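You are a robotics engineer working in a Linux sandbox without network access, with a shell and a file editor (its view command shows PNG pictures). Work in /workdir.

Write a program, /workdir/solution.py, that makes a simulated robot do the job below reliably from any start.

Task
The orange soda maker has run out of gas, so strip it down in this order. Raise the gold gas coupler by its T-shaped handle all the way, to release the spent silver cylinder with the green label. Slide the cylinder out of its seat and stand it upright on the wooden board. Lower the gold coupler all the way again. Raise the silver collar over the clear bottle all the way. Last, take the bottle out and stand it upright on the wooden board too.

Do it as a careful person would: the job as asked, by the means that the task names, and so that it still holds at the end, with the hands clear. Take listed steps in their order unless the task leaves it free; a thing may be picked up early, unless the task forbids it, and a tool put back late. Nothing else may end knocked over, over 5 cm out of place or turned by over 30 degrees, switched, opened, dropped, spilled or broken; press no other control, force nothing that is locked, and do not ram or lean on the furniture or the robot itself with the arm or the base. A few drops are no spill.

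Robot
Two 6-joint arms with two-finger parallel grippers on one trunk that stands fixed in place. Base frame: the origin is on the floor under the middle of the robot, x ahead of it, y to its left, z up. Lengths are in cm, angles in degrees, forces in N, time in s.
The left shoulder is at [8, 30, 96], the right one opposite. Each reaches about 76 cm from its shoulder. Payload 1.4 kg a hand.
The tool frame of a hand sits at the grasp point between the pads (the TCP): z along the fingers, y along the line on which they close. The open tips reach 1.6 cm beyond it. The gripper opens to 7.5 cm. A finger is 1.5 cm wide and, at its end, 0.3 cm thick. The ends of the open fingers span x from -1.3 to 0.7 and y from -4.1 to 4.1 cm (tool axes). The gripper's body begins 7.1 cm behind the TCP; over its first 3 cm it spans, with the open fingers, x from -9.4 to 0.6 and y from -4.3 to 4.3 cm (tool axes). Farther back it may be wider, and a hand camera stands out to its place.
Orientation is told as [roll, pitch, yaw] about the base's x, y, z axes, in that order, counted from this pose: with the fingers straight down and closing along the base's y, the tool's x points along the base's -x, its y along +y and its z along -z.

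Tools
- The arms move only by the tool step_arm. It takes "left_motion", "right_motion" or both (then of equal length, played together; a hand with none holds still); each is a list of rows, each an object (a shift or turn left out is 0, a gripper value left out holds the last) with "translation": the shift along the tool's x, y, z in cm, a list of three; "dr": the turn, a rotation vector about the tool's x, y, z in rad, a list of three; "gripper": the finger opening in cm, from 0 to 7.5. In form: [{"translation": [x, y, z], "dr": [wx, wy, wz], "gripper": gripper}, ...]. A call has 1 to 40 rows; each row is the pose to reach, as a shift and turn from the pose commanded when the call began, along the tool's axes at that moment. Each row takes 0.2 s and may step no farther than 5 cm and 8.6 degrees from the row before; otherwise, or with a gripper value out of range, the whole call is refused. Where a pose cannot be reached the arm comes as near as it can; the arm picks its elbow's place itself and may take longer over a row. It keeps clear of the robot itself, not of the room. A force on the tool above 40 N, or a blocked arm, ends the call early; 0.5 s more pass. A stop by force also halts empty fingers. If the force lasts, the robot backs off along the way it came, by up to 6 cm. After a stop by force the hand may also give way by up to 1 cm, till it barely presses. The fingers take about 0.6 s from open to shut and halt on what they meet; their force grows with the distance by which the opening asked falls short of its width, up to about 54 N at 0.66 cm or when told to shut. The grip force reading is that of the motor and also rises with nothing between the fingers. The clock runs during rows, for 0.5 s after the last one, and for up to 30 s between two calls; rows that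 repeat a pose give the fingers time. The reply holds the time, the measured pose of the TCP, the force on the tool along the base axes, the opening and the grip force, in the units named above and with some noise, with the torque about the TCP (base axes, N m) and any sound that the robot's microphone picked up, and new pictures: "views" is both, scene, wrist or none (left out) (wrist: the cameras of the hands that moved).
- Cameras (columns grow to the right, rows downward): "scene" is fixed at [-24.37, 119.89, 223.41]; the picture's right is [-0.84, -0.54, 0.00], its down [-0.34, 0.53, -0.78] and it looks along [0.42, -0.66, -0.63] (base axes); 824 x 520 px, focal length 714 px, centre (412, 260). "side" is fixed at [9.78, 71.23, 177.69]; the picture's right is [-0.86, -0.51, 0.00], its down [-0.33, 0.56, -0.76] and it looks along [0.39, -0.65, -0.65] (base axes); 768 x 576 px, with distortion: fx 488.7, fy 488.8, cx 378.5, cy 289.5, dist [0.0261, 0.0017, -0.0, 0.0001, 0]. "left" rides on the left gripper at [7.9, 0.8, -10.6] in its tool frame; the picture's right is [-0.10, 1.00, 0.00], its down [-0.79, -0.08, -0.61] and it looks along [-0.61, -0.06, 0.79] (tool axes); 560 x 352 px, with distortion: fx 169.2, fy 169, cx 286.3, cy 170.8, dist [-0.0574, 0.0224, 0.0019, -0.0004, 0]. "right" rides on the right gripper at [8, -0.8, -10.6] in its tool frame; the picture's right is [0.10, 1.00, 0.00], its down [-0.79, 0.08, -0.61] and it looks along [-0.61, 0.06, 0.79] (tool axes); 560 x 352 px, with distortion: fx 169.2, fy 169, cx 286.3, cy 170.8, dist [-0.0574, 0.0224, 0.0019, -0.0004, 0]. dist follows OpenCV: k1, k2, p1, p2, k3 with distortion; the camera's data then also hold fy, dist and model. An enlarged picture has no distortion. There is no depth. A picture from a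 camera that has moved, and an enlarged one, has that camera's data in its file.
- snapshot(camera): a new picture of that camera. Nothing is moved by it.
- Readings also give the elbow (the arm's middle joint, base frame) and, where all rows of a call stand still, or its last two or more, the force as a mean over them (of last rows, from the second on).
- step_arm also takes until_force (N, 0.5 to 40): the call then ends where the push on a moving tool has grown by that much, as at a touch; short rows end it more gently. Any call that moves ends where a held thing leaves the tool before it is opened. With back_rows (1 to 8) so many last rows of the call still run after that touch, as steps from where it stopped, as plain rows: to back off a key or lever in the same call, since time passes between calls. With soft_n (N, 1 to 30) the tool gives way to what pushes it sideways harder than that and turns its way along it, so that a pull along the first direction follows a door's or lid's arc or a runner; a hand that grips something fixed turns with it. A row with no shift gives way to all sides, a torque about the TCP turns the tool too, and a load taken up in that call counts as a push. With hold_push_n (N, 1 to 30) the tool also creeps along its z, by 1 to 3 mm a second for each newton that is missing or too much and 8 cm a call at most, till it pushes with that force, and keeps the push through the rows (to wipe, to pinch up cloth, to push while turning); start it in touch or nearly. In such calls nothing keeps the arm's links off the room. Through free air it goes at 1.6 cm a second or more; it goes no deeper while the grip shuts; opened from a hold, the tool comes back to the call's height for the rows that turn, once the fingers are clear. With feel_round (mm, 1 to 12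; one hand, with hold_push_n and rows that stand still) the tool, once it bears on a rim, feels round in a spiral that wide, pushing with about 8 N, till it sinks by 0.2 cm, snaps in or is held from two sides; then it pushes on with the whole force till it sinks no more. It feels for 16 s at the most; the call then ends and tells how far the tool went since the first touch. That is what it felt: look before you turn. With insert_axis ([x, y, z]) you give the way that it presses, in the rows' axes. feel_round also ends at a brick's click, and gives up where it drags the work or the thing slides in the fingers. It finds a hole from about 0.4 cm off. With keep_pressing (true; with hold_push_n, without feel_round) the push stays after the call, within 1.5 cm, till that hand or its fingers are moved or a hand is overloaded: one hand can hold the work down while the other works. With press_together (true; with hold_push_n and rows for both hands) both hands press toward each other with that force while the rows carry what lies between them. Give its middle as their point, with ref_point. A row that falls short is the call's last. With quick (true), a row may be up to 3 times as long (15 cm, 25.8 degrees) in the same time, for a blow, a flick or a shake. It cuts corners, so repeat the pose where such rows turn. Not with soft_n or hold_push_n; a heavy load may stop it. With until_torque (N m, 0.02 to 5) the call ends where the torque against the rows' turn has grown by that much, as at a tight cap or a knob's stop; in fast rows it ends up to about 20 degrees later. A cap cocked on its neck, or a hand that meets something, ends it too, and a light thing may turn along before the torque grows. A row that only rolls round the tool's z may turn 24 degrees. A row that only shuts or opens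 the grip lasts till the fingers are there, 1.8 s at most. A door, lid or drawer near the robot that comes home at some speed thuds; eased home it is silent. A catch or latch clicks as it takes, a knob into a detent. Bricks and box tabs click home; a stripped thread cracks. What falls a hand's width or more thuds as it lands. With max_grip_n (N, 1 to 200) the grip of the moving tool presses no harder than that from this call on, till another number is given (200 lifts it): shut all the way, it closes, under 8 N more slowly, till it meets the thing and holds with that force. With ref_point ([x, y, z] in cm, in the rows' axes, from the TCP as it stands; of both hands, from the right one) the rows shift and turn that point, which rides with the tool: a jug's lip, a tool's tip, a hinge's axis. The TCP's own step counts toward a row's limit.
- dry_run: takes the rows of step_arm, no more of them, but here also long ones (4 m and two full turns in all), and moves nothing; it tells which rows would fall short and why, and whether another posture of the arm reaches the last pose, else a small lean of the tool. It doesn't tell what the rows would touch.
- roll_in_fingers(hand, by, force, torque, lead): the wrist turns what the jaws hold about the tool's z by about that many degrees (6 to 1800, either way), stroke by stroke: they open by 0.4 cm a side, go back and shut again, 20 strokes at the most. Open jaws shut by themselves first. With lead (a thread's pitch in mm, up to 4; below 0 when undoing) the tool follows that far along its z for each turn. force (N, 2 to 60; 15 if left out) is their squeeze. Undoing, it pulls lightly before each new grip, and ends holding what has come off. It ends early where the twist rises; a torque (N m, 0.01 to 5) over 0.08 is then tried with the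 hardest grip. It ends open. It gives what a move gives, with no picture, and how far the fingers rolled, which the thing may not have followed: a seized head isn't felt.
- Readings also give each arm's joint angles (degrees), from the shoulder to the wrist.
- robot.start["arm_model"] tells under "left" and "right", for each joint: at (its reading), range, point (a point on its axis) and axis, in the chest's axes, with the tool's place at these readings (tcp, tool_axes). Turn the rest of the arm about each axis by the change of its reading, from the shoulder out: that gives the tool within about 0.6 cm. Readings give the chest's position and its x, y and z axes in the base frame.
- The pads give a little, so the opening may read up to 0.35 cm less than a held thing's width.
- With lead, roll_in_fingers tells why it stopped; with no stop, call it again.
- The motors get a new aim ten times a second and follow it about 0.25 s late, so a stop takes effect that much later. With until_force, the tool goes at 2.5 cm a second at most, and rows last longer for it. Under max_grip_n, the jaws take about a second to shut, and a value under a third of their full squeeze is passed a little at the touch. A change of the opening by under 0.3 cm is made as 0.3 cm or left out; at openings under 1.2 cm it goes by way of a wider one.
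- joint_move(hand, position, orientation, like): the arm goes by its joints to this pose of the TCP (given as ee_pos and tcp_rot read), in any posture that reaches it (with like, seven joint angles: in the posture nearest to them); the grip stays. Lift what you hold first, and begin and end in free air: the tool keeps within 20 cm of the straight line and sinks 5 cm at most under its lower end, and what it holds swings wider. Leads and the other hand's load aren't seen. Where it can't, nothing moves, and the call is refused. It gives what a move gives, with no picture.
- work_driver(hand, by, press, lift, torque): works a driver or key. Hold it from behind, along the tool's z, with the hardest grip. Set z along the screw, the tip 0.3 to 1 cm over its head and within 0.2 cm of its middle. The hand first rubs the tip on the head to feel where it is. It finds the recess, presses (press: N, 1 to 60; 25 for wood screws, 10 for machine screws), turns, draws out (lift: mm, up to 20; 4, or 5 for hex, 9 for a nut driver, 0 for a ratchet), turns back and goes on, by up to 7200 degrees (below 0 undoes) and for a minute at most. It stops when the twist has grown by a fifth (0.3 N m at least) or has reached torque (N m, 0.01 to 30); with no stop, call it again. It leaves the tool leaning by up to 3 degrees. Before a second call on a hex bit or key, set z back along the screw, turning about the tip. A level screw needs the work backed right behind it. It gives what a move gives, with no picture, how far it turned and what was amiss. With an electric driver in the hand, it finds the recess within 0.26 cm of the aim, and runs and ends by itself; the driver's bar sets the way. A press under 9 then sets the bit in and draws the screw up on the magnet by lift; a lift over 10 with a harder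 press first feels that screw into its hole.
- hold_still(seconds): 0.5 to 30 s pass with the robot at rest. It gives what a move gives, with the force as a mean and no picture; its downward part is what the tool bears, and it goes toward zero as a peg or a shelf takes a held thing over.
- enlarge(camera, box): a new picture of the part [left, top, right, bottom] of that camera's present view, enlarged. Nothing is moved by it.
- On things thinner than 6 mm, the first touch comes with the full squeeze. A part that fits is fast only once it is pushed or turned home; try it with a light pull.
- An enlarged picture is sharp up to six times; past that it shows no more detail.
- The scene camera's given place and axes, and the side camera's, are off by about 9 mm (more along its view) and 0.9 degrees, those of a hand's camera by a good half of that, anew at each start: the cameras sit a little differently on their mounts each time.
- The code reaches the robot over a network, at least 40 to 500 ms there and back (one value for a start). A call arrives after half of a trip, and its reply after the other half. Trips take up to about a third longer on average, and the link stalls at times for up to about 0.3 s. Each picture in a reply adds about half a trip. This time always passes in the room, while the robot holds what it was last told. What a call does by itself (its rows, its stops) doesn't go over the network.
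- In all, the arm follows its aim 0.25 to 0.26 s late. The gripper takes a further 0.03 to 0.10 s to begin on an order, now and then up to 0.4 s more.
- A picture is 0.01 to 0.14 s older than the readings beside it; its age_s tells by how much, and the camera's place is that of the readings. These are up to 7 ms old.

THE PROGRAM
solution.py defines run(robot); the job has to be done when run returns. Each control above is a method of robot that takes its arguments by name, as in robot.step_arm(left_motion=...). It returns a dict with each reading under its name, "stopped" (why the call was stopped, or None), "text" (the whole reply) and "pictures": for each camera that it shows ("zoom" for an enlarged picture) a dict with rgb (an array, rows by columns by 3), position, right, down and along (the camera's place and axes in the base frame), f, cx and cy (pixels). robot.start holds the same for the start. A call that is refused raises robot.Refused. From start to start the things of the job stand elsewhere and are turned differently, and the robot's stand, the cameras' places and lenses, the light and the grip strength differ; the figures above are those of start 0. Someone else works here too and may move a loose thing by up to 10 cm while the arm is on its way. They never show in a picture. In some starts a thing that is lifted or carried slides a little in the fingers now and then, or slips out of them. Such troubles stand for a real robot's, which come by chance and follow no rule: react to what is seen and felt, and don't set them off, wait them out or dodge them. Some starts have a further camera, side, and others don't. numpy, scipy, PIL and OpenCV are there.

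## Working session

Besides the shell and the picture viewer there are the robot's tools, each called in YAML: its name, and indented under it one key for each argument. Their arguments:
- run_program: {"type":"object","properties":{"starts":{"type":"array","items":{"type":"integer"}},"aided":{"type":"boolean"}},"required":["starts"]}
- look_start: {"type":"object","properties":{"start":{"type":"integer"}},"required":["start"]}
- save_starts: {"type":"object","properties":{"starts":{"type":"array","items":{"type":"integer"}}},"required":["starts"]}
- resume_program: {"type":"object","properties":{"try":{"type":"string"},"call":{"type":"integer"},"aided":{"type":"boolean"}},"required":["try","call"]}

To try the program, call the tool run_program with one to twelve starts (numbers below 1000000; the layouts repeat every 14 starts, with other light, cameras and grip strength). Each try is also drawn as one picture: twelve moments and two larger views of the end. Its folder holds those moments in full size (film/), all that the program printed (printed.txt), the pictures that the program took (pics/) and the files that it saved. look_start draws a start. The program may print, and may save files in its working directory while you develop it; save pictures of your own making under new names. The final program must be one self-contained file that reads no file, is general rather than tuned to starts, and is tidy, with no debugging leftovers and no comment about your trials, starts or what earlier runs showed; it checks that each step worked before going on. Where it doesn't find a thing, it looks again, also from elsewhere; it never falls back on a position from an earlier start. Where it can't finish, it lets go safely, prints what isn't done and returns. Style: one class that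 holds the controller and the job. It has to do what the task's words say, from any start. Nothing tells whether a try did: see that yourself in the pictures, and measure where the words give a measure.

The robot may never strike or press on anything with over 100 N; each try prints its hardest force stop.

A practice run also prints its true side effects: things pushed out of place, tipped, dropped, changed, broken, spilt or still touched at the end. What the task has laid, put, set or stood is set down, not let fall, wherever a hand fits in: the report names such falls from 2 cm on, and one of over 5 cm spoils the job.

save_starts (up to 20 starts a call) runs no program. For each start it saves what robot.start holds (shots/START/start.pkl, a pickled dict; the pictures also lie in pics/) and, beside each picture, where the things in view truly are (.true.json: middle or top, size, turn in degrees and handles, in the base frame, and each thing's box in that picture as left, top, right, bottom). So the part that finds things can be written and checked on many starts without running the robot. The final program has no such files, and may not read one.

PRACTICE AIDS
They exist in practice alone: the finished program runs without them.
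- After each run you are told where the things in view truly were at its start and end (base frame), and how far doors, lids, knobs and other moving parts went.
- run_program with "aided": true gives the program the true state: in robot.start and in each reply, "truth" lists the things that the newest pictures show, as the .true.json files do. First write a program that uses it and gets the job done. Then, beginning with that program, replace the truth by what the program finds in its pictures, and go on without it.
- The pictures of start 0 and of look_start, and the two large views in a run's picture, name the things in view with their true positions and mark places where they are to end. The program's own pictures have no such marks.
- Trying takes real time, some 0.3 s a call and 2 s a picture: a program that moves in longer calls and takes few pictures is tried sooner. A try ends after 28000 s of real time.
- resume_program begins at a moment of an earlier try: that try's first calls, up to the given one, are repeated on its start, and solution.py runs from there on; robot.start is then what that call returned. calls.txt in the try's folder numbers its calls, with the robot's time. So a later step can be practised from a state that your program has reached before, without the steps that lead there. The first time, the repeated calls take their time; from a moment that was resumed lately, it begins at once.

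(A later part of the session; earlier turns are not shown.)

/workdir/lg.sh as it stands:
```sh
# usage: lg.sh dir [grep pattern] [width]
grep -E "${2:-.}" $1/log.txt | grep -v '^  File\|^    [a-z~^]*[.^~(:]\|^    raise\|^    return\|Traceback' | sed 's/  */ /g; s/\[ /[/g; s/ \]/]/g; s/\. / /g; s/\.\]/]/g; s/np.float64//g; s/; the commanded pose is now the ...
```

run_program:
  starts: [32,33,34,35,36,37,38,39,40,41,42,43]
  aided: true

```text
start 32: the program ran to its end; ended at 366 s after 188 calls; force stops 1, the hardest at 40 N; side effects: none; picture: runs/029_start32/film.png
truly, at the start (base frame, cm): gas coupler middle [65.7, -12.5, 121.3], slid to -0.0 (shut 0.0, open 5.2); gas cylinder middle [68.0, -12.5, 106.2], turned 180.0 degrees; wooden board middle [67.7, 29.8, 92.1], turned 179.0 degrees; soda maker collar middle [68.0, 3.4, 116.6], slid to 4.5 (shut 0.0, open 4.5); soda bottle middle [68.0, 2.2, 103.8], turned 180.0 degrees; dish cloth middle [63.2, -48.2, 91.1], its own corners [[53.8, -38.4, 91.1], [53.3, -57.1, 91.1], [72.1, -57.7, 91.1], [72.6, -39.1, 91.1]], 100% lying open; cutlery drawer middle [75.7, 28.0, 77.1], slid to 0.0 (shut 0.0, open 41.0); candle drawer middle [75.4, -37.0, 76.9], slid to 0.0 (shut 0.0, open 41.0); ice drawer middle [78.0, -38.0, 95.5], slid to 0.0 (shut 0.0, open 14.0); ice button middle [72.5, -32.0, 113.0], slid to -0.0 (shut 0.0, open 0.2); milk jug middle [70.3, 57.1, 96.0], turned -80.0 degrees; soda maker middle [68.0, -4.0, 109.5], turned 180.0 degrees
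truly, at the end (base frame, cm): gas coupler middle [66.1, -11.9, 121.3], slid to -0.0 (shut 0.0, open 5.2); gas cylinder middle [67.1, 35.2, 106.8], turned -158.0 degrees; wooden board middle [67.7, 29.8, 92.1], turned 179.0 degrees; soda maker collar middle [67.7, 4.1, 121.1], slid to 0.01 (shut 0.0, open 4.5); soda bottle middle [57.3, 23.7, 104.4], turned -176.0 degrees
truly, parts that move: gas coupler slides from 0 (shut) to 52 (open) mm: -0 at the start, -0 to 52 on the way, -0 at the end; soda maker collar slides from 0 (shut) to 45 (open) mm: 45 at the start, 0 to 45 on the way, 0.1 at the end; cutlery drawer slides from 0 (shut) to 410 (open) mm: 0 at the start, 0 to 0 on the way, 0 at the end; candle drawer slides from 0 (shut) to 410 (open) mm: 0 at the start, 0 to 0 on the way, 0 at the end; ice drawer slides from 0 (shut) to 140 (open) mm: 0 at the start, 0 to 0 on the way, 0 at the end; ice button slides from 0 (shut) to 2 (open) mm: -0 at the start, -0 to -0 on the way, -0 at the end; fizz button slides from 0 (shut) to 2 (open) mm: -0 at the start, -0 to -0 on the way, -0 at the end; froth button slides from 0 (shut) to 2 (open) mm: -0 at the start, -0 to -0 on the way, -0 at the end
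The soda maker is stripped down.

start 33: the program ran to its end; ended at 391 s after 181 calls; force stops 0; side effects: none; picture: runs/029_start33/film.png
truly, at the start (base frame, cm): gas coupler middle [60.7, -12.5, 121.3], slid to -0.0 (shut 0.0, open 5.2); gas cylinder middle [63.0, -12.5, 106.2], turned 180.0 degrees; wooden board middle [63.3, 30.1, 92.1], turned 87.0 degrees; soda maker collar middle [63.0, 3.4, 116.6], slid to 4.5 (shut 0.0, open 4.5); soda bottle middle [63.0, 2.2, 103.8], turned 180.0 degrees; dish cloth middle [58.2, -48.2, 91.1], its own corners [[48.8, -38.4, 91.1], [48.3, -57.1, 91.1], [67.1, -57.7, 91.1], [67.6, -39.1, 91.1]], 100% lying open; cutlery drawer middle [70.7, 28.0, 77.1], slid to 0.0 (shut 0.0, open 41.0); candle drawer middle [70.4, -37.0, 76.9], slid to 0.0 (shut 0.0, open 41.0); ice drawer middle [73.0, -38.0, 95.5], slid to 0.0 (shut 0.0, open 14.0); ice button middle [67.5, -32.0, 113.0], slid to -0.0 (shut 0.0, open 0.2); milk jug middle [65.3, 57.1, 96.0], turned -80.0 degrees; wrapping drawer middle [70.7, 28.0, 61.2], slid to 0.0 (shut 0.0, open 41.0); soda maker middle [63.0, -4.0, 109.5], turned 180.0 degrees; ice maker middle [84.0, -38.0, 104.5], turned -90.0 degrees
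truly, at the end (base frame, cm): gas coupler middle [60.9, -12.1, 121.3], slid to -0.0 (shut 0.0, open 5.2); gas cylinder middle [67.9, 36.2, 106.8], turned -154.0 degrees; wooden board middle [63.3, 30.1, 92.1], turned 87.0 degrees; soda maker collar middle [63.6, 3.8, 121.1], slid to 0.02 (shut 0.0, open 4.5); soda bottle middle [56.5, 21.3, 104.4], turned 179.0 degrees
truly, parts that move: gas coupler slides from 0 (shut) to 52 (open) mm: -0 at the start, -0 to 52 on the way, -0 at the end; soda maker collar slides from 0 (shut) to 45 (open) mm: 45 at the start, -0 to 45 on the way, 0.2 at the end; cutlery drawer slides from 0 (shut) to 410 (open) mm: 0 at the start, 0 to 0 on the way, 0 at the end; candle drawer slides from 0 (shut) to 410 (open) mm: 0 at the start, 0 to 0 on the way, 0 at the end; ice drawer slides from 0 (shut) to 140 (open) mm: 0 at the start, 0 to 0 on the way, 0 at the end; ice button slides from 0 (shut) to 2 (open) mm: -0 at the start, -0 to -0 on the way, -0 at the end; wrapping drawer slides from 0 (shut) to 410 (open) mm: 0 at the start, 0 to 0 on the way, 0 at the end; fizz button slides from 0 (shut) to 2 (open) mm: -0 at the start, -0 to -0 on the way, -0 at the end
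The soda maker is stripped down.

start 34: the program ran to its end; ended at 386 s after 189 calls; force stops 1, the hardest at 40 N; side effects: none; picture: runs/029_start34/film.png
truly, at the start (base frame, cm): gas coupler middle [60.7, -17.5, 121.3], slid to -0.0 (shut 0.0, open 5.2); gas cylinder middle [63.0, -17.5, 106.2], turned 180.0 degrees; wooden board middle [61.6, 24.7, 92.1], turned -177.0 degrees; soda maker collar middle [63.0, -1.6, 116.6], slid to 4.5 (shut 0.0, open 4.5); soda bottle middle [63.0, -2.8, 103.8], turned 180.0 degrees; dish cloth middle [58.2, -53.2, 91.1], its own corners [[48.8, -43.4, 91.1], [48.3, -62.1, 91.1], [67.1, -62.7, 91.1], [67.6, -44.1, 91.1]], 100% lying open; candle drawer middle [70.4, -42.0, 76.9], slid to 0.0 (shut 0.0, open 41.0); ice drawer middle [73.0, -43.0, 95.5], slid to 0.0 (shut 0.0, open 14.0); ice button middle [67.5, -37.0, 113.0], slid to -0.0 (shut 0.0, open 0.2); soda maker middle [63.0, -9.0, 109.5], turned 180.0 degrees; milk jug middle [65.3, 52.1, 96.0], turned -80.0 degrees; cutlery drawer middle [70.7, 23.0, 77.1], slid to 0.0 (shut 0.0, open 41.0)
truly, at the end (base frame, cm): gas coupler middle [60.8, -17.0, 121.3], slid to -0.0 (shut 0.0, open 5.2); gas cylinder middle [65.7, 29.6, 106.8], turned -155.0 degrees; wooden board middle [61.6, 24.7, 92.1], turned -177.0 degrees; soda maker collar middle [63.0, -1.1, 121.1], slid to 0.01 (shut 0.0, open 4.5); soda bottle middle [55.6, 18.1, 104.4], turned 178.0 degrees
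truly, parts that move: gas coupler slides from 0 (shut) to 52 (open) mm: -0 at the start, -0 to 52 on the way, -0 at the end; soda maker collar slides from 0 (shut) to 45 (open) mm: 45 at the start, -0 to 45 on the way, 0.1 at the end; candle drawer slides from 0 (shut) to 410 (open) mm: 0 at the start, 0 to 0 on the way, 0 at the end; ice drawer slides from 0 (shut) to 140 (open) mm: 0 at the start, 0 to 0 on the way, 0 at the end; ice button slides from 0 (shut) to 2 (open) mm: -0 at the start, -0 to -0 on the way, -0 at the end; cutlery drawer slides from 0 (shut) to 410 (open) mm: 0 at the start, 0 to 0 on the way, 0 at the end; fizz button slides from 0 (shut) to 2 (open) mm: -0 at the start, -0 to -0 on the way, -0 at the end; froth button slides from 0 (shut) to 2 (open) mm: -0 at the start, -0 to -0 on the way, -0 at the end
The soda maker is stripped down.

start 35: the program ran to its end; ended at 393 s after 188 calls; force stops 0; side effects: none; picture: runs/029_start35/film.png
truly, at the start (base frame, cm): gas coupler middle [60.7, -17.5, 121.3], slid to -0.0 (shut 0.0, open 5.2); gas cylinder middle [63.0, -17.5, 106.2], turned 180.0 degrees; wooden board middle [62.2, 28.1, 92.1], turned 179.0 degrees; soda maker collar middle [63.0, -1.6, 116.6], slid to 4.5 (shut 0.0, open 4.5); soda bottle middle [63.0, -2.8, 103.8], turned 180.0 degrees; dish cloth middle [58.2, -53.2, 91.1], its own corners [[48.8, -43.4, 91.1], [48.3, -62.1, 91.1], [67.1, -62.7, 91.1], [67.6, -44.1, 91.1]], 100% lying open; candle drawer middle [70.4, -42.0, 76.9], slid to 0.0 (shut 0.0, open 41.0); ice drawer middle [73.0, -43.0, 95.5], slid to 0.0 (shut 0.0, open 14.0); ice button middle [67.5, -37.0, 113.0], slid to -0.0 (shut 0.0, open 0.2); soda maker middle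 [63.0, -9.0, 109.5], turned 180.0 degrees; milk jug middle [65.3, 52.1, 96.0], turned -80.0 degrees; cutlery drawer middle [70.7, 23.0, 77.1], slid to 0.0 (shut 0.0, open 41.0)
truly, at the end (base frame, cm): gas coupler middle [60.7, -16.6, 121.3], slid to -0.0 (shut 0.0, open 5.2); gas cylinder middle [69.1, 29.7, 106.8], turned -155.0 degrees; wooden board middle [62.2, 28.1, 92.1], turned 179.0 degrees; soda maker collar middle [62.7, -0.6, 121.1], slid to 0.01 (shut 0.0, open 4.5); soda bottle middle [56.1, 21.7, 104.4], turned -179.0 degrees
truly, parts that move: gas coupler slides from 0 (shut) to 52 (open) mm: -0 at the start, -0 to 52 on the way, -0 at the end; soda maker collar slides from 0 (shut) to 45 (open) mm: 45 at the start, -0 to 45 on the way, 0.1 at the end; candle drawer slides from 0 (shut) to 410 (open) mm: 0 at the start, 0 to 0 on the way, 0 at the end; ice drawer slides from 0 (shut) to 140 (open) mm: 0 at the start, 0 to 0 on the way, 0 at the end; ice button slides from 0 (shut) to 2 (open) mm: -0 at the start, -0 to -0 on the way, -0 at the end; cutlery drawer slides from 0 (shut) to 410 (open) mm: 0 at the start, 0 to 0 on the way, 0 at the end; fizz button slides from 0 (shut) to 2 (open) mm: -0 at the start, -0 to -0 on the way, -0 at the end; froth button slides from 0 (shut) to 2 (open) mm: -0 at the start, -0 to -0 on the way, -0 at the end
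The soda maker is stripped down.

start 36: the program ran to its end; ended at 653 s after 285 calls; force stops 2, the hardest at 40 N; side effects: none; picture: runs/029_start36/film.png
truly, at the start (base frame, cm): gas coupler middle [60.7, -22.5, 121.3], slid to -0.0 (shut 0.0, open 5.2); gas cylinder middle [63.0, -22.5, 106.2], turned 180.0 degrees; wooden board middle [60.6, 20.7, 92.1], turned -90.0 degrees; soda maker collar middle [63.0, -6.6, 116.6], slid to 4.5 (shut 0.0, open 4.5); soda bottle middle [63.0, -7.8, 103.8], turned 180.0 degrees; milk jug middle [65.3, 47.1, 96.0], turned -80.0 degrees; dish cloth middle [58.2, -58.2, 91.1], its own corners [[48.8, -48.4, 91.1], [48.3, -67.1, 91.1], [67.1, -67.7, 91.1], [67.6, -49.1, 91.1]], 100% lying open; cutlery drawer middle [70.7, 18.0, 77.1], slid to 0.0 (shut 0.0, open 41.0); soda maker middle [63.0, -14.0, 109.5], turned 180.0 degrees; candle drawer middle [70.4, -47.0, 76.9], slid to 0.0 (shut 0.0, open 41.0); ice drawer middle [73.0, -48.0, 95.5], slid to 0.0 (shut 0.0, open 14.0); ice button middle [67.5, -42.0, 113.0], slid to -0.0 (shut 0.0, open 0.2); wrapping drawer middle [70.7, 18.0, 61.2], slid to 0.0 (shut 0.0, open 41.0)
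truly, at the end (base frame, cm): gas coupler middle [59.9, -21.2, 121.3], slid to -0.0 (shut 0.0, open 5.2); gas cylinder middle [66.3, 24.1, 106.8], turned -166.0 degrees; wooden board middle [60.6, 20.7, 92.1], turned -90.0 degrees; soda maker collar middle [63.2, -5.5, 120.9], slid to 0.23 (shut 0.0, open 4.5); soda bottle middle [57.4, 11.8, 104.4], turned 170.0 degrees
truly, parts that move: gas coupler slides from 0 (shut) to 52 (open) mm: -0 at the start, -0 to 52 on the way, -0 at the end; soda maker collar slides from 0 (shut) to 45 (open) mm: 45 at the start, 2.2 to 45 on the way, 2.3 at the end; cutlery drawer slides from 0 (shut) to 410 (open) mm: 0 at the start, 0 to 0 on the way, 0 at the end; candle drawer slides from 0 (shut) to 410 (open) mm: 0 at the start, 0 to 0 on the way, 0 at the end; ice drawer slides from 0 (shut) to 140 (open) mm: 0 at the start, 0 to 0 on the way, 0 at the end; ice button slides from 0 (shut) to 2 (open) mm: -0 at the start, -0 to -0 on the way, -0 at the end; wrapping drawer slides from 0 (shut) to 410 (open) mm: 0 at the start, 0 to 0 on the way, 0 at the end; fizz button slides from 0 (shut) to 2 (open) mm: -0 at the start, -0 to -0 on the way, -0 at the end
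Setback: the fingers missed the column
Setback: the fingers missed the column
Setback: the fingers missed the column
Setback: the fingers missed the column
Setback: stopped in row 12 (right hand): the held thing left the tool; the commanded pose is now the measured one
The soda maker is stripped down.

start 37: the program ran to its end; ended at 422 s after 182 calls; force stops 0; side effects: none; picture: runs/029_start37/film.png
truly, at the start (base frame, cm): gas coupler middle [50.7, -17.5, 121.3], slid to -0.0 (shut 0.0, open 5.2); gas cylinder middle [53.0, -17.5, 106.2], turned 180.0 degrees; wooden board middle [52.9, 25.5, 92.1], turned 89.0 degrees; soda maker collar middle [53.0, -1.6, 116.6], slid to 4.5 (shut 0.0, open 4.5); soda bottle middle [53.0, -2.8, 103.8], turned 180.0 degrees; dish cloth middle [48.2, -53.2, 91.1], its own corners [[38.8, -43.4, 91.1], [38.3, -62.1, 91.1], [57.1, -62.7, 91.1], [57.6, -44.1, 91.1]], 100% lying open; cutlery drawer middle [60.7, 23.0, 77.1], slid to 0.0 (shut 0.0, open 41.0); candle drawer middle [60.4, -42.0, 76.9], slid to 0.0 (shut 0.0, open 41.0); milk jug middle [55.3, 52.1, 96.0], turned -80.0 degrees; ice drawer middle [63.0, -43.0, 95.5], slid to 0.0 (shut 0.0, open 14.0); ice button middle [57.5, -37.0, 113.0], slid to -0.0 (shut 0.0, open 0.2); soda maker middle [53.0, -9.0, 109.5], turned 180.0 degrees; wrapping drawer middle [60.7, 23.0, 61.2], slid to 0.0 (shut 0.0, open 41.0); ice maker middle [74.0, -43.0, 104.5], turned -90.0 degrees
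truly, at the end (base frame, cm): gas coupler middle [50.8, -17.8, 121.3], slid to -0.0 (shut 0.0, open 5.2); gas cylinder middle [60.3, 30.0, 106.8], turned -146.0 degrees; wooden board middle [52.9, 25.5, 92.1], turned 89.0 degrees; soda maker collar middle [53.1, -1.8, 121.1], slid to 0.01 (shut 0.0, open 4.5); soda bottle middle [46.8, 16.1, 104.4], turned 172.0 degrees; dish cloth middle [48.2, -53.2, 91.1], its own corners [[38.8, -43.4, 91.1], [38.3, -62.1, 91.1], [57.1, -62.7, 91.1], [57.6, -44.1, 91.1]], 100% lying open; milk jug middle [55.3, 52.1, 96.0], turned -80.0 degrees
truly, parts that move: gas coupler slides from 0 (shut) to 52 (open) mm: -0 at the start, -0 to 52 on the way, -0 at the end; soda maker collar slides from 0 (shut) to 45 (open) mm: 45 at the start, -0 to 45 on the way, 0.1 at the end; cutlery drawer slides from 0 (shut) to 410 (open) mm: 0 at the start, 0 to 0 on the way, 0 at the end; candle drawer slides from 0 (shut) to 410 (open) mm: 0 at the start, 0 to 0 on the way, 0 at the end; ice drawer slides from 0 (shut) to 140 (open) mm: 0 at the start, 0 to 0 on the way, 0 at the end; ice button slides from 0 (shut) to 2 (open) mm: -0 at the start, -0 to -0 on the way, -0 at the end; wrapping drawer slides from 0 (shut) to 410 (open) mm: 0 at the start, 0 to 0 on the way, 0 at the end; fizz button slides from 0 (shut) to 2 (open) mm: -0 at the start, -0 to -0 on the way, -0 at the end
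The soda maker is stripped down.

start 38: the program ran to its end; ended at 410 s after 194 calls; force stops 1, the hardest at 40 N; side effects: none; picture: runs/029_start38/film.png
truly, at the start (base frame, cm): gas coupler middle [65.7, -12.5, 121.3], slid to -0.0 (shut 0.0, open 5.2); gas cylinder middle [68.0, -12.5, 106.2], turned 180.0 degrees; wooden board middle [64.1, 28.2, 92.1], turned -88.0 degrees; soda maker collar middle [68.0, 3.4, 116.6], slid to 4.5 (shut 0.0, open 4.5); soda bottle middle [68.0, 2.2, 103.8], turned 180.0 degrees; dish cloth middle [63.2, -48.2, 91.1], its own corners [[53.8, -38.4, 91.1], [53.3, -57.1, 91.1], [72.1, -57.7, 91.1], [72.6, -39.1, 91.1]], 100% lying open; cutlery drawer middle [75.7, 28.0, 77.1], slid to 0.0 (shut 0.0, open 41.0); candle drawer middle [75.4, -37.0, 76.9], slid to 0.0 (shut 0.0, open 41.0); ice drawer middle [78.0, -38.0, 95.5], slid to 0.0 (shut 0.0, open 14.0); ice button middle [72.5, -32.0, 113.0], slid to -0.0 (shut 0.0, open 0.2); milk jug middle [70.3, 57.1, 96.0], turned -80.0 degrees; soda maker middle [68.0, -4.0, 109.5], turned 180.0 degrees
truly, at the end (base frame, cm): gas coupler middle [65.7, -12.9, 121.3], slid to -0.0 (shut 0.0, open 5.2); gas cylinder middle [67.4, 31.2, 106.8], turned -166.0 degrees; wooden board middle [64.1, 28.2, 92.1], turned -88.0 degrees; soda maker collar middle [68.5, 2.9, 121.0], slid to 0.08 (shut 0.0, open 4.5); soda bottle middle [61.4, 18.4, 104.4], turned -180.0 degrees
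truly, parts that move: gas coupler slides from 0 (shut) to 52 (open) mm: -0 at the start, -0 to 52 on the way, -0 at the end; soda maker collar slides from 0 (shut) to 45 (open) mm: 45 at the start, 0 to 45 on the way, 0.8 at the end; cutlery drawer slides from 0 (shut) to 410 (open) mm: 0 at the start, 0 to 0 on the way, 0 at the end; candle drawer slides from 0 (shut) to 410 (open) mm: 0 at the start, 0 to 0 on the way, 0 at the end; ice drawer slides from 0 (shut) to 140 (open) mm: 0 at the start, 0 to 0 on the way, 0 at the end; ice button slides from 0 (shut) to 2 (open) mm: -0 at the start, -0 to -0 on the way, -0 at the end; fizz button slides from 0 (shut) to 2 (open) mm: -0 at the start, -0 to -0 on the way, -0 at the end; froth button slides from 0 (shut) to 2 (open) mm: -0 at the start, -0 to -0 on the way, -0 at the end
The soda maker is stripped down.

start 39: the program ran to its end; ended at 393 s after 186 calls; force stops 0; side effects: none; picture: runs/029_start39/film.png
truly, at the start (base frame, cm): gas coupler middle [60.7, -12.5, 121.3], slid to -0.0 (shut 0.0, open 5.2); gas cylinder middle [63.0, -12.5, 106.2], turned 180.0 degrees; wooden board middle [64.9, 28.8, 92.1], turned 94.0 degrees; soda maker collar middle [63.0, 3.4, 116.6], slid to 4.5 (shut 0.0, open 4.5); soda bottle middle [63.0, 2.2, 103.8], turned 180.0 degrees; dish cloth middle [58.2, -48.2, 91.1], its own corners [[48.8, -38.4, 91.1], [48.3, -57.1, 91.1], [67.1, -57.7, 91.1], [67.6, -39.1, 91.1]], 100% lying open; cutlery drawer middle [70.7, 28.0, 77.1], slid to 0.0 (shut 0.0, open 41.0); candle drawer middle [70.4, -37.0, 76.9], slid to 0.0 (shut 0.0, open 41.0); ice drawer middle [73.0, -38.0, 95.5], slid to 0.0 (shut 0.0, open 14.0); ice button middle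 [67.5, -32.0, 113.0], slid to -0.0 (shut 0.0, open 0.2); milk jug middle [65.3, 57.1, 96.0], turned -80.0 degrees; soda maker middle [63.0, -4.0, 109.5], turned 180.0 degrees; wrapping drawer middle [70.7, 28.0, 61.2], slid to 0.0 (shut 0.0, open 41.0); ice maker middle [84.0, -38.0, 104.5], turned -90.0 degrees
truly, at the end (base frame, cm): gas coupler middle [61.5, -11.6, 121.3], slid to -0.0 (shut 0.0, open 5.2); gas cylinder middle [66.6, 35.4, 106.8], turned -156.0 degrees; wooden board middle [64.9, 28.8, 92.1], turned 94.0 degrees; soda maker collar middle [63.8, 4.3, 121.1], slid to 0.01 (shut 0.0, open 4.5); soda bottle middle [60.0, 21.6, 104.4], turned -178.0 degrees
truly, parts that move: gas coupler slides from 0 (shut) to 52 (open) mm: -0 at the start, -0 to 52 on the way, -0 at the end; soda maker collar slides from 0 (shut) to 45 (open) mm: 45 at the start, 0 to 45 on the way, 0.1 at the end; cutlery drawer slides from 0 (shut) to 410 (open) mm: 0 at the start, 0 to 0 on the way, 0 at the end; candle drawer slides from 0 (shut) to 410 (open) mm: 0 at the start, 0 to 0 on the way, 0 at the end; ice drawer slides from 0 (shut) to 140 (open) mm: 0 at the start, 0 to 0 on the way, 0 at the end; ice button slides from 0 (shut) to 2 (open) mm: -0 at the start, -0 to -0 on the way, -0 at the end; wrapping drawer slides from 0 (shut) to 410 (open) mm: 0 at the start, 0 to 0 on the way, 0 at the end; fizz button slides from 0 (shut) to 2 (open) mm: -0 at the start, -0 to -0 on the way, -0 at the end
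The soda maker is stripped down.

start 40: the program ran to its end; ended at 390 s after 197 calls; force stops 1, the hardest at 40 N; side effects: none; picture: runs/029_start40/film.png
truly, at the start (base frame, cm): gas coupler middle [60.7, -17.5, 121.3], slid to -0.0 (shut 0.0, open 5.2); gas cylinder middle [63.0, -17.5, 106.2], turned 180.0 degrees; wooden board middle [61.4, 26.2, 92.1], turned 90.0 degrees; soda maker collar middle [63.0, -1.6, 116.6], slid to 4.5 (shut 0.0, open 4.5); soda bottle middle [63.0, -2.8, 103.8], turned 180.0 degrees; dish cloth middle [58.2, -53.2, 91.1], its own corners [[48.8, -43.4, 91.1], [48.3, -62.1, 91.1], [67.1, -62.7, 91.1], [67.6, -44.1, 91.1]], 100% lying open; cutlery drawer middle [70.7, 23.0, 77.1], slid to 0.0 (shut 0.0, open 41.0); candle drawer middle [70.4, -42.0, 76.9], slid to 0.0 (shut 0.0, open 41.0); milk jug middle [65.3, 52.1, 96.0], turned -80.0 degrees; ice drawer middle [73.0, -43.0, 95.5], slid to 0.0 (shut 0.0, open 14.0); ice button middle [67.5, -37.0, 113.0], slid to -0.0 (shut 0.0, open 0.2); soda maker middle [63.0, -9.0, 109.5], turned 180.0 degrees; wrapping drawer middle [70.7, 23.0, 61.2], slid to 0.0 (shut 0.0, open 41.0)
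truly, at the end (base frame, cm): gas coupler middle [60.7, -17.9, 121.3], slid to -0.0 (shut 0.0, open 5.2); gas cylinder middle [66.4, 29.8, 106.8], turned -159.0 degrees; wooden board middle [61.4, 26.2, 92.1], turned 89.0 degrees; soda maker collar middle [63.7, -2.1, 121.1], slid to 0.02 (shut 0.0, open 4.5); soda bottle middle [57.7, 15.7, 104.4], turned 175.0 degrees
truly, parts that move: gas coupler slides from 0 (shut) to 52 (open) mm: -0 at the start, -0 to 52 on the way, -0 at the end; soda maker collar slides from 0 (shut) to 45 (open) mm: 45 at the start, -0 to 45 on the way, 0.2 at the end; cutlery drawer slides from 0 (shut) to 410 (open) mm: 0 at the start, 0 to 0 on the way, 0 at the end; candle drawer slides from 0 (shut) to 410 (open) mm: 0 at the start, 0 to 0 on the way, 0 at the end; ice drawer slides from 0 (shut) to 140 (open) mm: 0 at the start, 0 to 0 on the way, 0 at the end; ice button slides from 0 (shut) to 2 (open) mm: -0 at the start, -0 to -0 on the way, -0 at the end; wrapping drawer slides from 0 (shut) to 410 (open) mm: 0 at the start, 0 to 0 on the way, 0 at the end; fizz button slides from 0 (shut) to 2 (open) mm: -0 at the start, -0 to -0 on the way, -0 at the end
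The soda maker is stripped down.

start 41: the program ran to its end; ended at 436 s after 188 calls; force stops 0; side effects: none; picture: runs/029_start41/film.png
truly, at the start (base frame, cm): gas coupler middle [60.7, -17.5, 121.3], slid to -0.0 (shut 0.0, open 5.2); gas cylinder middle [63.0, -17.5, 106.2], turned 180.0 degrees; wooden board middle [65.1, 24.5, 92.1], turned 99.0 degrees; soda maker collar middle [63.0, -1.6, 116.6], slid to 4.5 (shut 0.0, open 4.5); soda bottle middle [63.0, -2.8, 103.8], turned 180.0 degrees; dish cloth middle [58.2, -53.2, 91.1], its own corners [[48.8, -43.4, 91.1], [48.3, -62.1, 91.1], [67.1, -62.7, 91.1], [67.6, -44.1, 91.1]], 100% lying open; cutlery drawer middle [70.7, 23.0, 77.1], slid to 0.0 (shut 0.0, open 41.0); candle drawer middle [70.4, -42.0, 76.9], slid to 0.0 (shut 0.0, open 41.0); milk jug middle [65.3, 52.1, 96.0], turned -80.0 degrees; ice drawer middle [73.0, -43.0, 95.5], slid to 0.0 (shut 0.0, open 14.0); ice button middle [67.5, -37.0, 113.0], slid to -0.0 (shut 0.0, open 0.2); soda maker middle [63.0, -9.0, 109.5], turned 180.0 degrees; wrapping drawer middle [70.7, 23.0, 61.2], slid to 0.0 (shut 0.0, open 41.0)
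truly, at the end (base frame, cm): gas coupler middle [60.5, -17.1, 121.3], slid to -0.0 (shut 0.0, open 5.2); gas cylinder middle [69.1, 29.9, 106.8], turned -159.0 degrees; wooden board middle [65.1, 24.5, 92.1], turned 99.0 degrees; soda maker collar middle [64.0, -1.4, 121.1], slid to 0.07 (shut 0.0, open 4.5); soda bottle middle [59.7, 17.3, 104.4], turned 178.0 degrees
truly, parts that move: gas coupler slides from 0 (shut) to 52 (open) mm: -0 at the start, -0 to 52 on the way, -0 at the end; soda maker collar slides from 0 (shut) to 45 (open) mm: 45 at the start, -0 to 45 on the way, 0.7 at the end; cutlery drawer slides from 0 (shut) to 410 (open) mm: 0 at the start, 0 to 0 on the way, 0 at the end; candle drawer slides from 0 (shut) to 410 (open) mm: 0 at the start, 0 to 0 on the way, 0 at the end; ice drawer slides from 0 (shut) to 140 (open) mm: 0 at the start, 0 to 0 on the way, 0 at the end; ice button slides from 0 (shut) to 2 (open) mm: -0 at the start, -0 to -0 on the way, -0 at the end; wrapping drawer slides from 0 (shut) to 410 (open) mm: 0 at the start, 0 to 0 on the way, 0 at the end; fizz button slides from 0 (shut) to 2 (open) mm: -0 at the start, -0 to -0 on the way, -0 at the end
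The soda maker is stripped down.

start 42: the program ran to its end; ended at 406 s after 184 calls; force stops 0; side effects: none; picture: runs/029_start42/film.png
truly, at the start (base frame, cm): gas coupler middle [60.7, -12.5, 121.3], slid to -0.0 (shut 0.0, open 5.2); gas cylinder middle [63.0, -12.5, 106.2], turned 180.0 degrees; wooden board middle [61.5, 29.6, 92.1], turned 94.0 degrees; soda maker collar middle [63.0, 3.4, 116.6], slid to 4.5 (shut 0.0, open 4.5); soda bottle middle [63.0, 2.2, 103.8], turned 180.0 degrees; dish cloth middle [58.2, -48.2, 91.1], its own corners [[48.8, -38.4, 91.1], [48.3, -57.1, 91.1], [67.1, -57.7, 91.1], [67.6, -39.1, 91.1]], 100% lying open; cutlery drawer middle [70.7, 28.0, 77.1], slid to 0.0 (shut 0.0, open 41.0); candle drawer middle [70.4, -37.0, 76.9], slid to 0.0 (shut 0.0, open 41.0); ice drawer middle [73.0, -38.0, 95.5], slid to 0.0 (shut 0.0, open 14.0); ice button middle [67.5, -32.0, 113.0], slid to -0.0 (shut 0.0, open 0.2); milk jug middle [65.3, 57.1, 96.0], turned -80.0 degrees; soda maker middle [63.0, -4.0, 109.5], turned 180.0 degrees; wrapping drawer middle [70.7, 28.0, 61.2], slid to 0.0 (shut 0.0, open 41.0); ice maker middle [84.0, -38.0, 104.5], turned -90.0 degrees
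truly, at the end (base frame, cm): gas coupler middle [60.7, -12.5, 121.3], slid to -0.0 (shut 0.0, open 5.2); gas cylinder middle [67.3, 34.1, 106.8], turned -158.0 degrees; wooden board middle [61.5, 29.6, 92.1], turned 94.0 degrees; soda maker collar middle [63.2, 3.4, 121.1], slid to 0.02 (shut 0.0, open 4.5); soda bottle middle [56.6, 21.4, 104.4], turned 179.0 degrees
truly, parts that move: gas coupler slides from 0 (shut) to 52 (open) mm: -0 at the start, -0 to 52 on the way, -0 at the end; soda maker collar slides from 0 (shut) to 45 (open) mm: 45 at the start, -0 to 45 on the way, 0.2 at the end; cutlery drawer slides from 0 (shut) to 410 (open) mm: 0 at the start, 0 to 0 on the way, 0 at the end; candle drawer slides from 0 (shut) to 410 (open) mm: 0 at the start, 0 to 0 on the way, 0 at the end; ice drawer slides from 0 (shut) to 140 (open) mm: 0 at the start, 0 to 0 on the way, 0 at the end; ice button slides from 0 (shut) to 2 (open) mm: -0 at the start, -0 to -0 on the way, -0 at the end; wrapping drawer slides from 0 (shut) to 410 (open) mm: 0 at the start, 0 to 0 on the way, 0 at the end; fizz button slides from 0 (shut) to 2 (open) mm: -0 at the start, -0 to -0 on the way, -0 at the end
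The soda maker is stripped down.

start 43: the program ran to its end; ended at 386 s after 186 calls; force stops 0; side effects: none; picture: runs/029_start43/film.png
truly, at the start (base frame, cm): gas coupler middle [55.7, -17.5, 121.3], slid to -0.0 (shut 0.0, open 5.2); gas cylinder middle [58.0, -17.5, 106.2], turned 180.0 degrees; wooden board middle [56.6, 26.9, 92.1], turned 179.0 degrees; soda maker collar middle [58.0, -1.6, 116.6], slid to 4.5 (shut 0.0, open 4.5); soda bottle middle [58.0, -2.8, 103.8], turned 180.0 degrees; dish cloth middle [53.2, -53.2, 91.1], its own corners [[43.8, -43.4, 91.1], [43.3, -62.1, 91.1], [62.1, -62.7, 91.1], [62.6, -44.1, 91.1]], 100% lying open; cutlery drawer middle [65.7, 23.0, 77.1], slid to 0.0 (shut 0.0, open 41.0); candle drawer middle [65.4, -42.0, 76.9], slid to 0.0 (shut 0.0, open 41.0); ice drawer middle [68.0, -43.0, 95.5], slid to 0.0 (shut 0.0, open 14.0); soda maker middle [58.0, -9.0, 109.5], turned 180.0 degrees; ice button middle [62.5, -37.0, 113.0], slid to -0.0 (shut 0.0, open 0.2); milk jug middle [60.3, 52.1, 96.0], turned -80.0 degrees; wrapping drawer middle [65.7, 23.0, 61.2], slid to 0.0 (shut 0.0, open 41.0)
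truly, at the end (base frame, cm): gas coupler middle [55.5, -17.4, 121.3], slid to -0.0 (shut 0.0, open 5.2); gas cylinder middle [67.6, 30.3, 106.8], turned -157.0 degrees; wooden board middle [56.6, 26.9, 92.1], turned 179.0 degrees; soda maker collar middle [58.4, -1.6, 121.1], slid to 0.01 (shut 0.0, open 4.5); soda bottle middle [51.7, 21.0, 104.4], turned -179.0 degrees; dish cloth middle [53.2, -53.2, 91.1], its own corners [[43.8, -43.4, 91.1], [43.3, -62.1, 91.1], [62.1, -62.7, 91.1], [62.6, -44.1, 91.1]], 100% lying open
truly, parts that move: gas coupler slides from 0 (shut) to 52 (open) mm: -0 at the start, -0 to 52 on the way, -0 at the end; soda maker collar slides from 0 (shut) to 45 (open) mm: 45 at the start, 0 to 45 on the way, 0.1 at the end; cutlery drawer slides from 0 (shut) to 410 (open) mm: 0 at the start, 0 to 0 on the way, 0 at the end; candle drawer slides from 0 (shut) to 410 (open) mm: 0 at the start, 0 to 0 on the way, 0 at the end; ice drawer slides from 0 (shut) to 140 (open) mm: 0 at the start, 0 to 0 on the way, 0 at the end; ice button slides from 0 (shut) to 2 (open) mm: -0 at the start, -0 to -0 on the way, -0 at the end; wrapping drawer slides from 0 (shut) to 410 (open) mm: 0 at the start, 0 to 0 on the way, 0 at the end; fizz button slides from 0 (shut) to 2 (open) mm: -0 at the start, -0 to -0 on the way, -0 at the end
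The soda maker is stripped down.
```

```bash
cd /workdir && python3 rep.py runs/029* | cut -c1-330; sh lg.sh runs/029_start36 '.' 170 | sed -n '1,60p'
```

```text
029_start32 1camO 21N w12.8/2.1 rel[-11.5,6.9,-0.] cyl q0.61 e0.1 rel[-1.4,40.2,2.2] cyl q0.64 e0.2 21N cyl q0.61 e0.4 30N cyl q0.63 e0.4 w12.8/2.5 rel[-9.8,27.4,2.2] cyl q0.62 e0.6 | moved [0.  0.7] yaw 2 | low ['017:0.59', '045:0.59', '097:0.60'] | touch []
029_start33 1camO 21N w12.5/2.1 rel[-11.2,6.9,-0.] rel[3.9,41.,2.2] cyl q0.64 e0.4 21N cyl q0.62 e0.3 21N cyl q0.66 e0.3 w12.5/2.3 rel[-7.4,24.9,2.2] cyl q0.62 e0.3 | moved [0.5 0.3] yaw -1 | low ['155:0.47', '160:0.50', '121:0.55'] | touch []
029_start34 1camO 21N w12.7/2.1 rel[-11.1,6.8,-0.] cyl q0.66 e0.1 rel[1.1,39.1,2.2] cyl q0.63 e0.4 21N cyl q0.65 e0.2 21N cyl q0.64 e0.4 w12.7/2.4 rel[-7.4,26.6,2.2] | moved [0.  0.5] yaw 0 | low ['121:0.56', '124:0.60', '046:0.61'] | touch []
029_start35 1camL 27N w12.8/2.1 rel[-11.1,6.8,-0.] rel[4.9,39.5,2.2] 27N 27N w12.8/2.3 rel[-6.2,29.8,2.2] | moved [-0.2  1. ] yaw 1 | low ['019:0.62', '006:0.63', '046:0.63'] | touch []
029_start36 1camL SETBACK(move_slider the fingers missed the column) SETBACK(move_slider the fingers missed the column) SETBACK(move_slider the fingers missed the column) SETBACK(move_slider the fingers missed the column) 27N SETBACK(stand_cylinder stopped in row 12 (right hand):) cyl q0.67 e0.9 w12.5/2.1 rel[-11.8,6.7,-0.] rel[
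029_start37 1camO 21N w12.2/2.1 rel[-11.2,6.4,-0.] cyl q0.64 e0.1 rel[6.2,39.5,2.2] cyl q0.65 e0.3 21N cyl q0.66 e0.0 15N cyl q0.65 e0.1 w12.2/2.2 rel[-6.3,25.4,2.2] cyl q0.63 e0.1 | moved [ 0.1 -0.3] yaw 0 | low ['019:0.57', '155:0.61', '044:0.62'] | touch []
029_start38 1camR 24N w13.0/2.1 rel[-11.1,6.7,-0.] rel[-2.8,36.2,2.2] 24N 21N w13.0/2.6 rel[-7.7,22.6,2.2] | moved [ 0.3 -0.5] yaw -2 | low ['131:0.53', '182:0.55', '129:0.56'] | touch []
029_start39 1camL 21N w12.4/2.1 rel[-11.3,6.6,-0.] rel[3.1,40.,2.2] 21N 21N w12.4/2.3 rel[-3.8,24.7,2.2] | moved [0.8 0.9] yaw 0 | low ['158:0.51', '074:0.54', '186:0.54'] | touch []
029_start40 1camL 30N w13.0/2.1 rel[-11.4,7.6,-0.] rel[0.5,40.5,2.2] 30N 18N w13.0/2.4 rel[-7.,24.9,2.2] | moved [ 0.4 -0.5] yaw -3 | low ['109:0.50', '112:0.50', '020:0.51'] | touch []
029_start41 1camO 27N w13.0/2.1 rel[-11.3,6.8,-0.] cyl q0.63 e0.1 rel[2.7,40.2,2.2] 27N cyl q0.67 e0.6 21N w13.0/2.6 rel[-5.6,25.8,2.2] | moved [0.5 0.2] yaw -4 | low ['011:0.46', '136:0.51', '104:0.56'] | touch []
029_start42 1camL 21N w12.8/2.1 rel[-10.7,7.,-0.] rel[3.3,38.7,2.2] cyl q0.66 e0.1 21N cyl q0.62 e0.2 21N cyl q0.64 e0.5 w12.8/2.3 rel[-6.9,25.3,2.2] cyl q0.63 e0.4 | moved [0.1 0. ] yaw -1 | low ['096:0.59', '172:0.60', '049:0.61'] | touch []
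029_start43 1camO 27N w13.1/2.1 rel[-11.4,6.2,-0.] cyl q0.60 e0.1 rel[7.9,40.2,2.2] cyl q0.61 e0.3 27N cyl q0.60 e0.1 15N cyl q0.60 e0.3 w13.1/2.3 rel[-7.4,29.8,2.2] cyl q0.59 e0.5 | moved [0.1 0. ] yaw -2 | low ['012:0.50', '136:0.55', '018:0.56'] | touch []
cameras ['scene', 'right', 'left'] [-16 86 189]
1 5s l n19 [12.8 63.5 102] [78 60 1] lag [0.2 0.5 0] F[0 -6 -4] w7.50 | m[63 -14]t0 y0 cp -0.0 col 4.5 cyl[0 -8.5 1.6]t0 bot[0 6.2 1.5]t0
1 5s r n19 [13.1 -63.7 101.7] [-78 61 -1] lag [-0.1 -0.3 0.3] F[-1 4 -3] w7.50 | m[63 -14]t0 y0 cp -0.0 col 4.5 cyl[0 -8.5 1.6]t0 bot[0 6.2 1.5]t0
>> survey @1
>> find_machine @1
 machine [64.1 -13.9 91.2] [0.4 -0.4 1.9] q0.48 0.2s | m[63 -14]t0 y0 cp -0.0 co
 fit003_01 share 0.73 moved [0 0 0] [0 0 -2] 0.3s
 board003_02 [-2.1 34.6] 90 q0.58 true [-2.4 34.7] 90 0.1s
>> move_slider coupler 5.2 @3
4 10s l n13 [-34.4 48.9 22.6] [-20 38 -1] lag [0.1 -0.1 0.2] F[-2 0 -4] w7.50 | m[63 -14]t0 y0 cp -0.0 col 4.5 cyl[0 -8.5 1.6]t0 bot[0 6.2 1.5]t0
5 14s l n13 [-21.1 15.3 19.8] [-28 26 1] lag [0.2 -0.4 0.5] F[-4 5 -3] w7.50 | m[63 -14]t0 y0 cp -0.0 col 4.5 cyl[0 -8.5 1.6]t0 bot[0 6.2 1.5]t0
6 15s l n1 [-21.1 15.3 19.8] [-28 26 1] lag [0.2 -0.4 0.5] F[-2 3 -2] w7.50 | m[63 -14]t0 y0 cp -0.0 col 4.5 cyl[0 -8.5 1.6]t0 bot[0 6.2 1.5]t0
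 fit006_03 share 0.68 moved [-0.2 -0 -0.3] [2.8 1.7 -3.3] 0.3s
>> grasp left column @6
7 17s l n1 [-20.7 15.2 20.3] [-26 22 -1] lag [0.2 -0.3 0.3] F[-2 4 -3] w7.20 | m[63 -14]t0 y0 cp -0.0 col 4.5 cyl[0 -8.5 1.6]t0 bot[0 6.2 1.5]t0
8 19s l n6 [-14.5 1.4 15] [-15 19 0] lag [-0.1 -0.3 -0.4] F[-6 10 -4] w7.20 | m[63 -14]t0 y0 cp -0.0 col 4.5 cyl[0 -8.5 1.6]t0 bot[0 6.2 1.5]t0
9 20s l n1 [-14.5 1.4 15.1] [-15 19 0] lag [-0.1 -0.3 -0.5] F[-3 6 -2] w7.20 | m[63 -14]t0 y0 cp -0.0 col 4.5 cyl[0 -8.5 1.6]t0 bot[0 6.2 1.5]t0
 fit009_04 share 0.70 moved [-0.1 0.1 -0.1] [-1 -0.2 0.7] 0.3s
10 22s l n3 [-8.4 -0.7 13.5] [-15 0 0] lag [0.2 -0.1 -0.7] F[-5 5 1] w7.20 | m[63 -14]t0 y0 cp -0.0 col 4.5 cyl[0 -8.5 1.6]t0 bot[0 6.2 1.5]t0
11 23s l n1 [-8.4 -0.7 13.5] [-15 0 0] lag [0.2 -0.1 -0.7] F[-2 1 1] w7.20 | m[63 -14]t0 y0 cp -0.0 col 4.5 cyl[0 -8.5 1.6]t0 bot[0 6.2 1.5]t0
 fit011_05 share 0.74 moved [0.3 0.3 0.3] [0.8 0.4 0.4] 0.3s
12 25s l n1 [-7.2 -0.6 12.8] [-15 0 0] lag [0.1 -0.2 -0.4] F[-8 8 0] w7.20 | m[63 -14]t0 y0 cp -0.0 col 4.5 cyl[0 -8.5 1.6]t0 bot[0 6.2 1.5]t0
13 27s l n5 [-3.3 -1.9 12.7] [-15 0 0] lag [0.2 -0 -0.6] F[0 -3 -1] w7.20 | m[63 -14]t0 y0 cp -0.0 col 4.5 cyl[0 -8.5 1.6]t0 bot[0 6.2 1.5]t0
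14 29s l n1 [-3.2 -1.6 12.7] [-14 0 0] lag [0.1 -0.3 -0.6] F[-4 3 0] w5.91 | m[63 -14]t0 y0 cp -0.0 col 4.5 cyl[0 -8.5 1.6]t0 bot[0 6.2 1.5]t0
!! setback in grasp the fingers missed the column
!! setback in move_slider the fingers missed the column
15 30s l n1 [-3.2 -1.5 12.7] [-14 0 0] lag [0 -0.1 -0] F[2 -4 0] w5.88 | m[63 -14]t0 y0 cp -0.0 col 4.5 cyl[0 -8.5 1.6]t0 bot[0 6.2 1.5]t0
16 31s l n1 [-3.3 -1.6 12.7] [-14 0 0] lag [0.1 0 0] F[3 -2 0] w7.17 | m[63 -14]t0 y0 cp -0.0 col 4.5 cyl[0 -8.5 1.6]t0 bot[0 6.2 1.5]t0
17 34s l n8 [-13.6 1 13.6] [-14 0 1] lag [-0.3 0.1 0.7] F[4 -5 0] w7.17 | m[63 -14]t0 y0 cp -0.0 col 4.5 cyl[0 -8.5 1.6]t0 bot[0 6.2 1.5]t0
18 42s l n33 [-52 77.8 10.2] [81 58 1] lag [0 0.5 0.1] F[-1 -4 -2] w7.17 | m[63 -14]t0 y0 cp -0.0 col 4.5 cyl[0 -8.5 1.6]t0 bot[0 6.2 1.5]t0
>> survey @18
 fit019_06 share 0.69 moved [0 0 0] [0 0 -0.1] 0.3s
 board019_07 [-2.2 34.6] 90 q0.54 true [-2.4 34.7] 90 0.1s
>> move_slider coupler 5.2 @19
20 46s l n13 [-34.8 48.9 22] [-16 38 1] lag [0.2 0.2 0.3] F[-2 0 -4] w7.17 | m[63 -14]t0 y0 cp -0.0 col 4.5 cyl[0 -8.5 1.6]t0 bot[0 6.2 1.5]t0
21 50s l n13 [-21 15.6 19.9] [-28 25 1] lag [0.2 -0.3 0.4] F[-5 5 -5] w7.17 | m[63 -14]t0 y0 cp -0.0 col 4.5 cyl[0 -8.5 1.6]t0 bot[0 6.2 1.5]t0
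22 51s l n1 [-21 15.5 20.1] [-28 25 1] lag [0.1 -0.2 0.2] F[-3 3 -2] w7.47 | m[63 -14]t0 y0 cp -0.0 col 4.5 cyl[0 -8.5 1.6]t0 bot[0 6.2 1.5]t0
23 52s l n1 [-21 15.5 20.1] [-28 25 1] lag [0.1 -0.2 0.2] F[-3 3 -3] w7.47 | m[63 -14]t0 y0 cp -0.0 col 4.5 cyl[0 -8.5 1.6]t0 bot[0 6.2 1.5]t0
 fit023_08 share 0.61 moved [0.1 0.1 0.1] [-0.2 0.1 -0.2] 0.3s
>> grasp left column @23
24 54s l n1 [-21 15.3 20.1] [-28 25 1] lag [0.1 -0.2 0.1] F[0 1 -1] w7.17 | m[63 -14]t0 y0 cp -0.0 col 4.5 cyl[0 -8.5 1.6]t0 bot[0 6.2 1.5]t0
25 56s l n6 [-14.9 1.4 14.6] [-15 20 0] lag [0.2 -0.3 -0.2] F[-4 6 -2] w7.17 | m[63 -14]t0 y0 cp -0.0 col 4.5 cyl[0 -8.5 1.6]t0 bot[0 6.2 1.5]t0
26 58s l n1 [-14.8 1.4 14.7] [-15 20 0] lag [0.1 -0.2 -0.2] F[-3 5 -2] w7.17 | m[63 -14]t0 y0 cp -0.0 col 4.5 cyl[0 -8.5 1.6]t0 bot[0 6.2 1.5]t0
 fit026_09 share 0.68 moved [-0.3 -0 -0.1] [-0.8 -0.3 1.1] 0.3s
27 60s l n3 [-8.1 -0.8 13.4] [-15 0 0] lag [0.2 0.1 -0.4] F[-4 4 1] w7.17 | m[63 -14]t0 y0 cp -0.0 col 4.5 cyl[0 -8.5 1.6]t0 bot[0 6.2 1.5]t0
28 61s l n1 [-8.1 -0.8 13.4] [-15 0 0] lag [0.2 0.1 -0.4] F[-3 2 1] w7.17 | m[63 -14]t0 y0 cp -0.0 col 4.5 cyl[0 -8.5 1.6]t0 bot[0 6.2 1.5]t0
 fit028_10 share 0.71 moved [0.3 0.4 0.3] [0.7 0.3 0.5] 0.3s
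29 62s l n1 [-7.3 -0.6 13.2] [-15 -1 0] lag [0.3 0.1 -0.4] F[-5 6 -1] w7.17 | m[63 -14]t0 y0 cp -0.0 col 4.5 cyl[0 -8.5 1.6]t0 bot[0 6.2 1.5]t0
30 64s l n5 [-3.1 -1.7 12.7] [-15 0 0] lag [0.2 -0 -0.6] F[-9 9 -1] w7.17 | m[63 -14]t0 y0 cp -0.0 col 4.5 cyl[0 -8.5 1.6]t0 bot[0 6.2 1.5]t0
31 66s l n1 [-3.1 -1.5 12.7] [-14 0 0] lag [0.2 -0.2 -0.7] F[-3 1 1] w5.91 | m[63 -14]t0 y0 cp -0.0 col 4.5 cyl[0 -8.5 1.6]t0 bot[0 6.2 1.5]t0
!! setback in grasp the fingers missed the column
!! setback in move_slider the fingers missed the column
32 67s l n1 [-3.2 -1.5 12.7] [-14 0 0] lag [0.1 -0 -0] F[0 -2 0] w5.88 | m[63 -13.9]t0 y0 cp -0.0 col 4.5 cyl[-0.1 -8.5 1.6]t0 bot[0 6.2 1.5]t0
33 69s l n1 [-3.2 -1.5 12.7] [-14 0 0] lag [0.1 0 0] F[2 -2 0] w7.17 | m[63 -13.9]t0 y0 cp -0.0 col 4.5 cyl[-0.1 -8.5 1.6]t0 bot[0 6.2 1.5]t0
34 71s l n8 [-13.5 1.1 13.7] [-14 1 1] lag [-0.3 0 0.7] F[4 -4 0] w7.17 | m[63 -13.9]t0 y0 cp -0.0 col 4.5 cyl[-0.1 -8.5 1.6]t0 bot[0 6.2 1.5]t0
35 79s l n33 [-51.8 77.9 10.2] [80 58 1] lag [-0.2 0.3 0.1] F[-1 -5 -3] w7.17 | m[63 -13.9]t0 y0 cp -0.0 col 4.5 cyl[-0.1 -8.5 1.6]t0 bot[0 6.2 1.5]t0
>> survey @35
 fit036_11 share 0.71 moved [-0.1 0.1 0] [0 0 -0.3] 0.4s
 board036_12 [-2.3 34.5] 90 q0.55 true [-2.4 34.6] 90 0.2s
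>> move_slider coupler 5.2 @36
```

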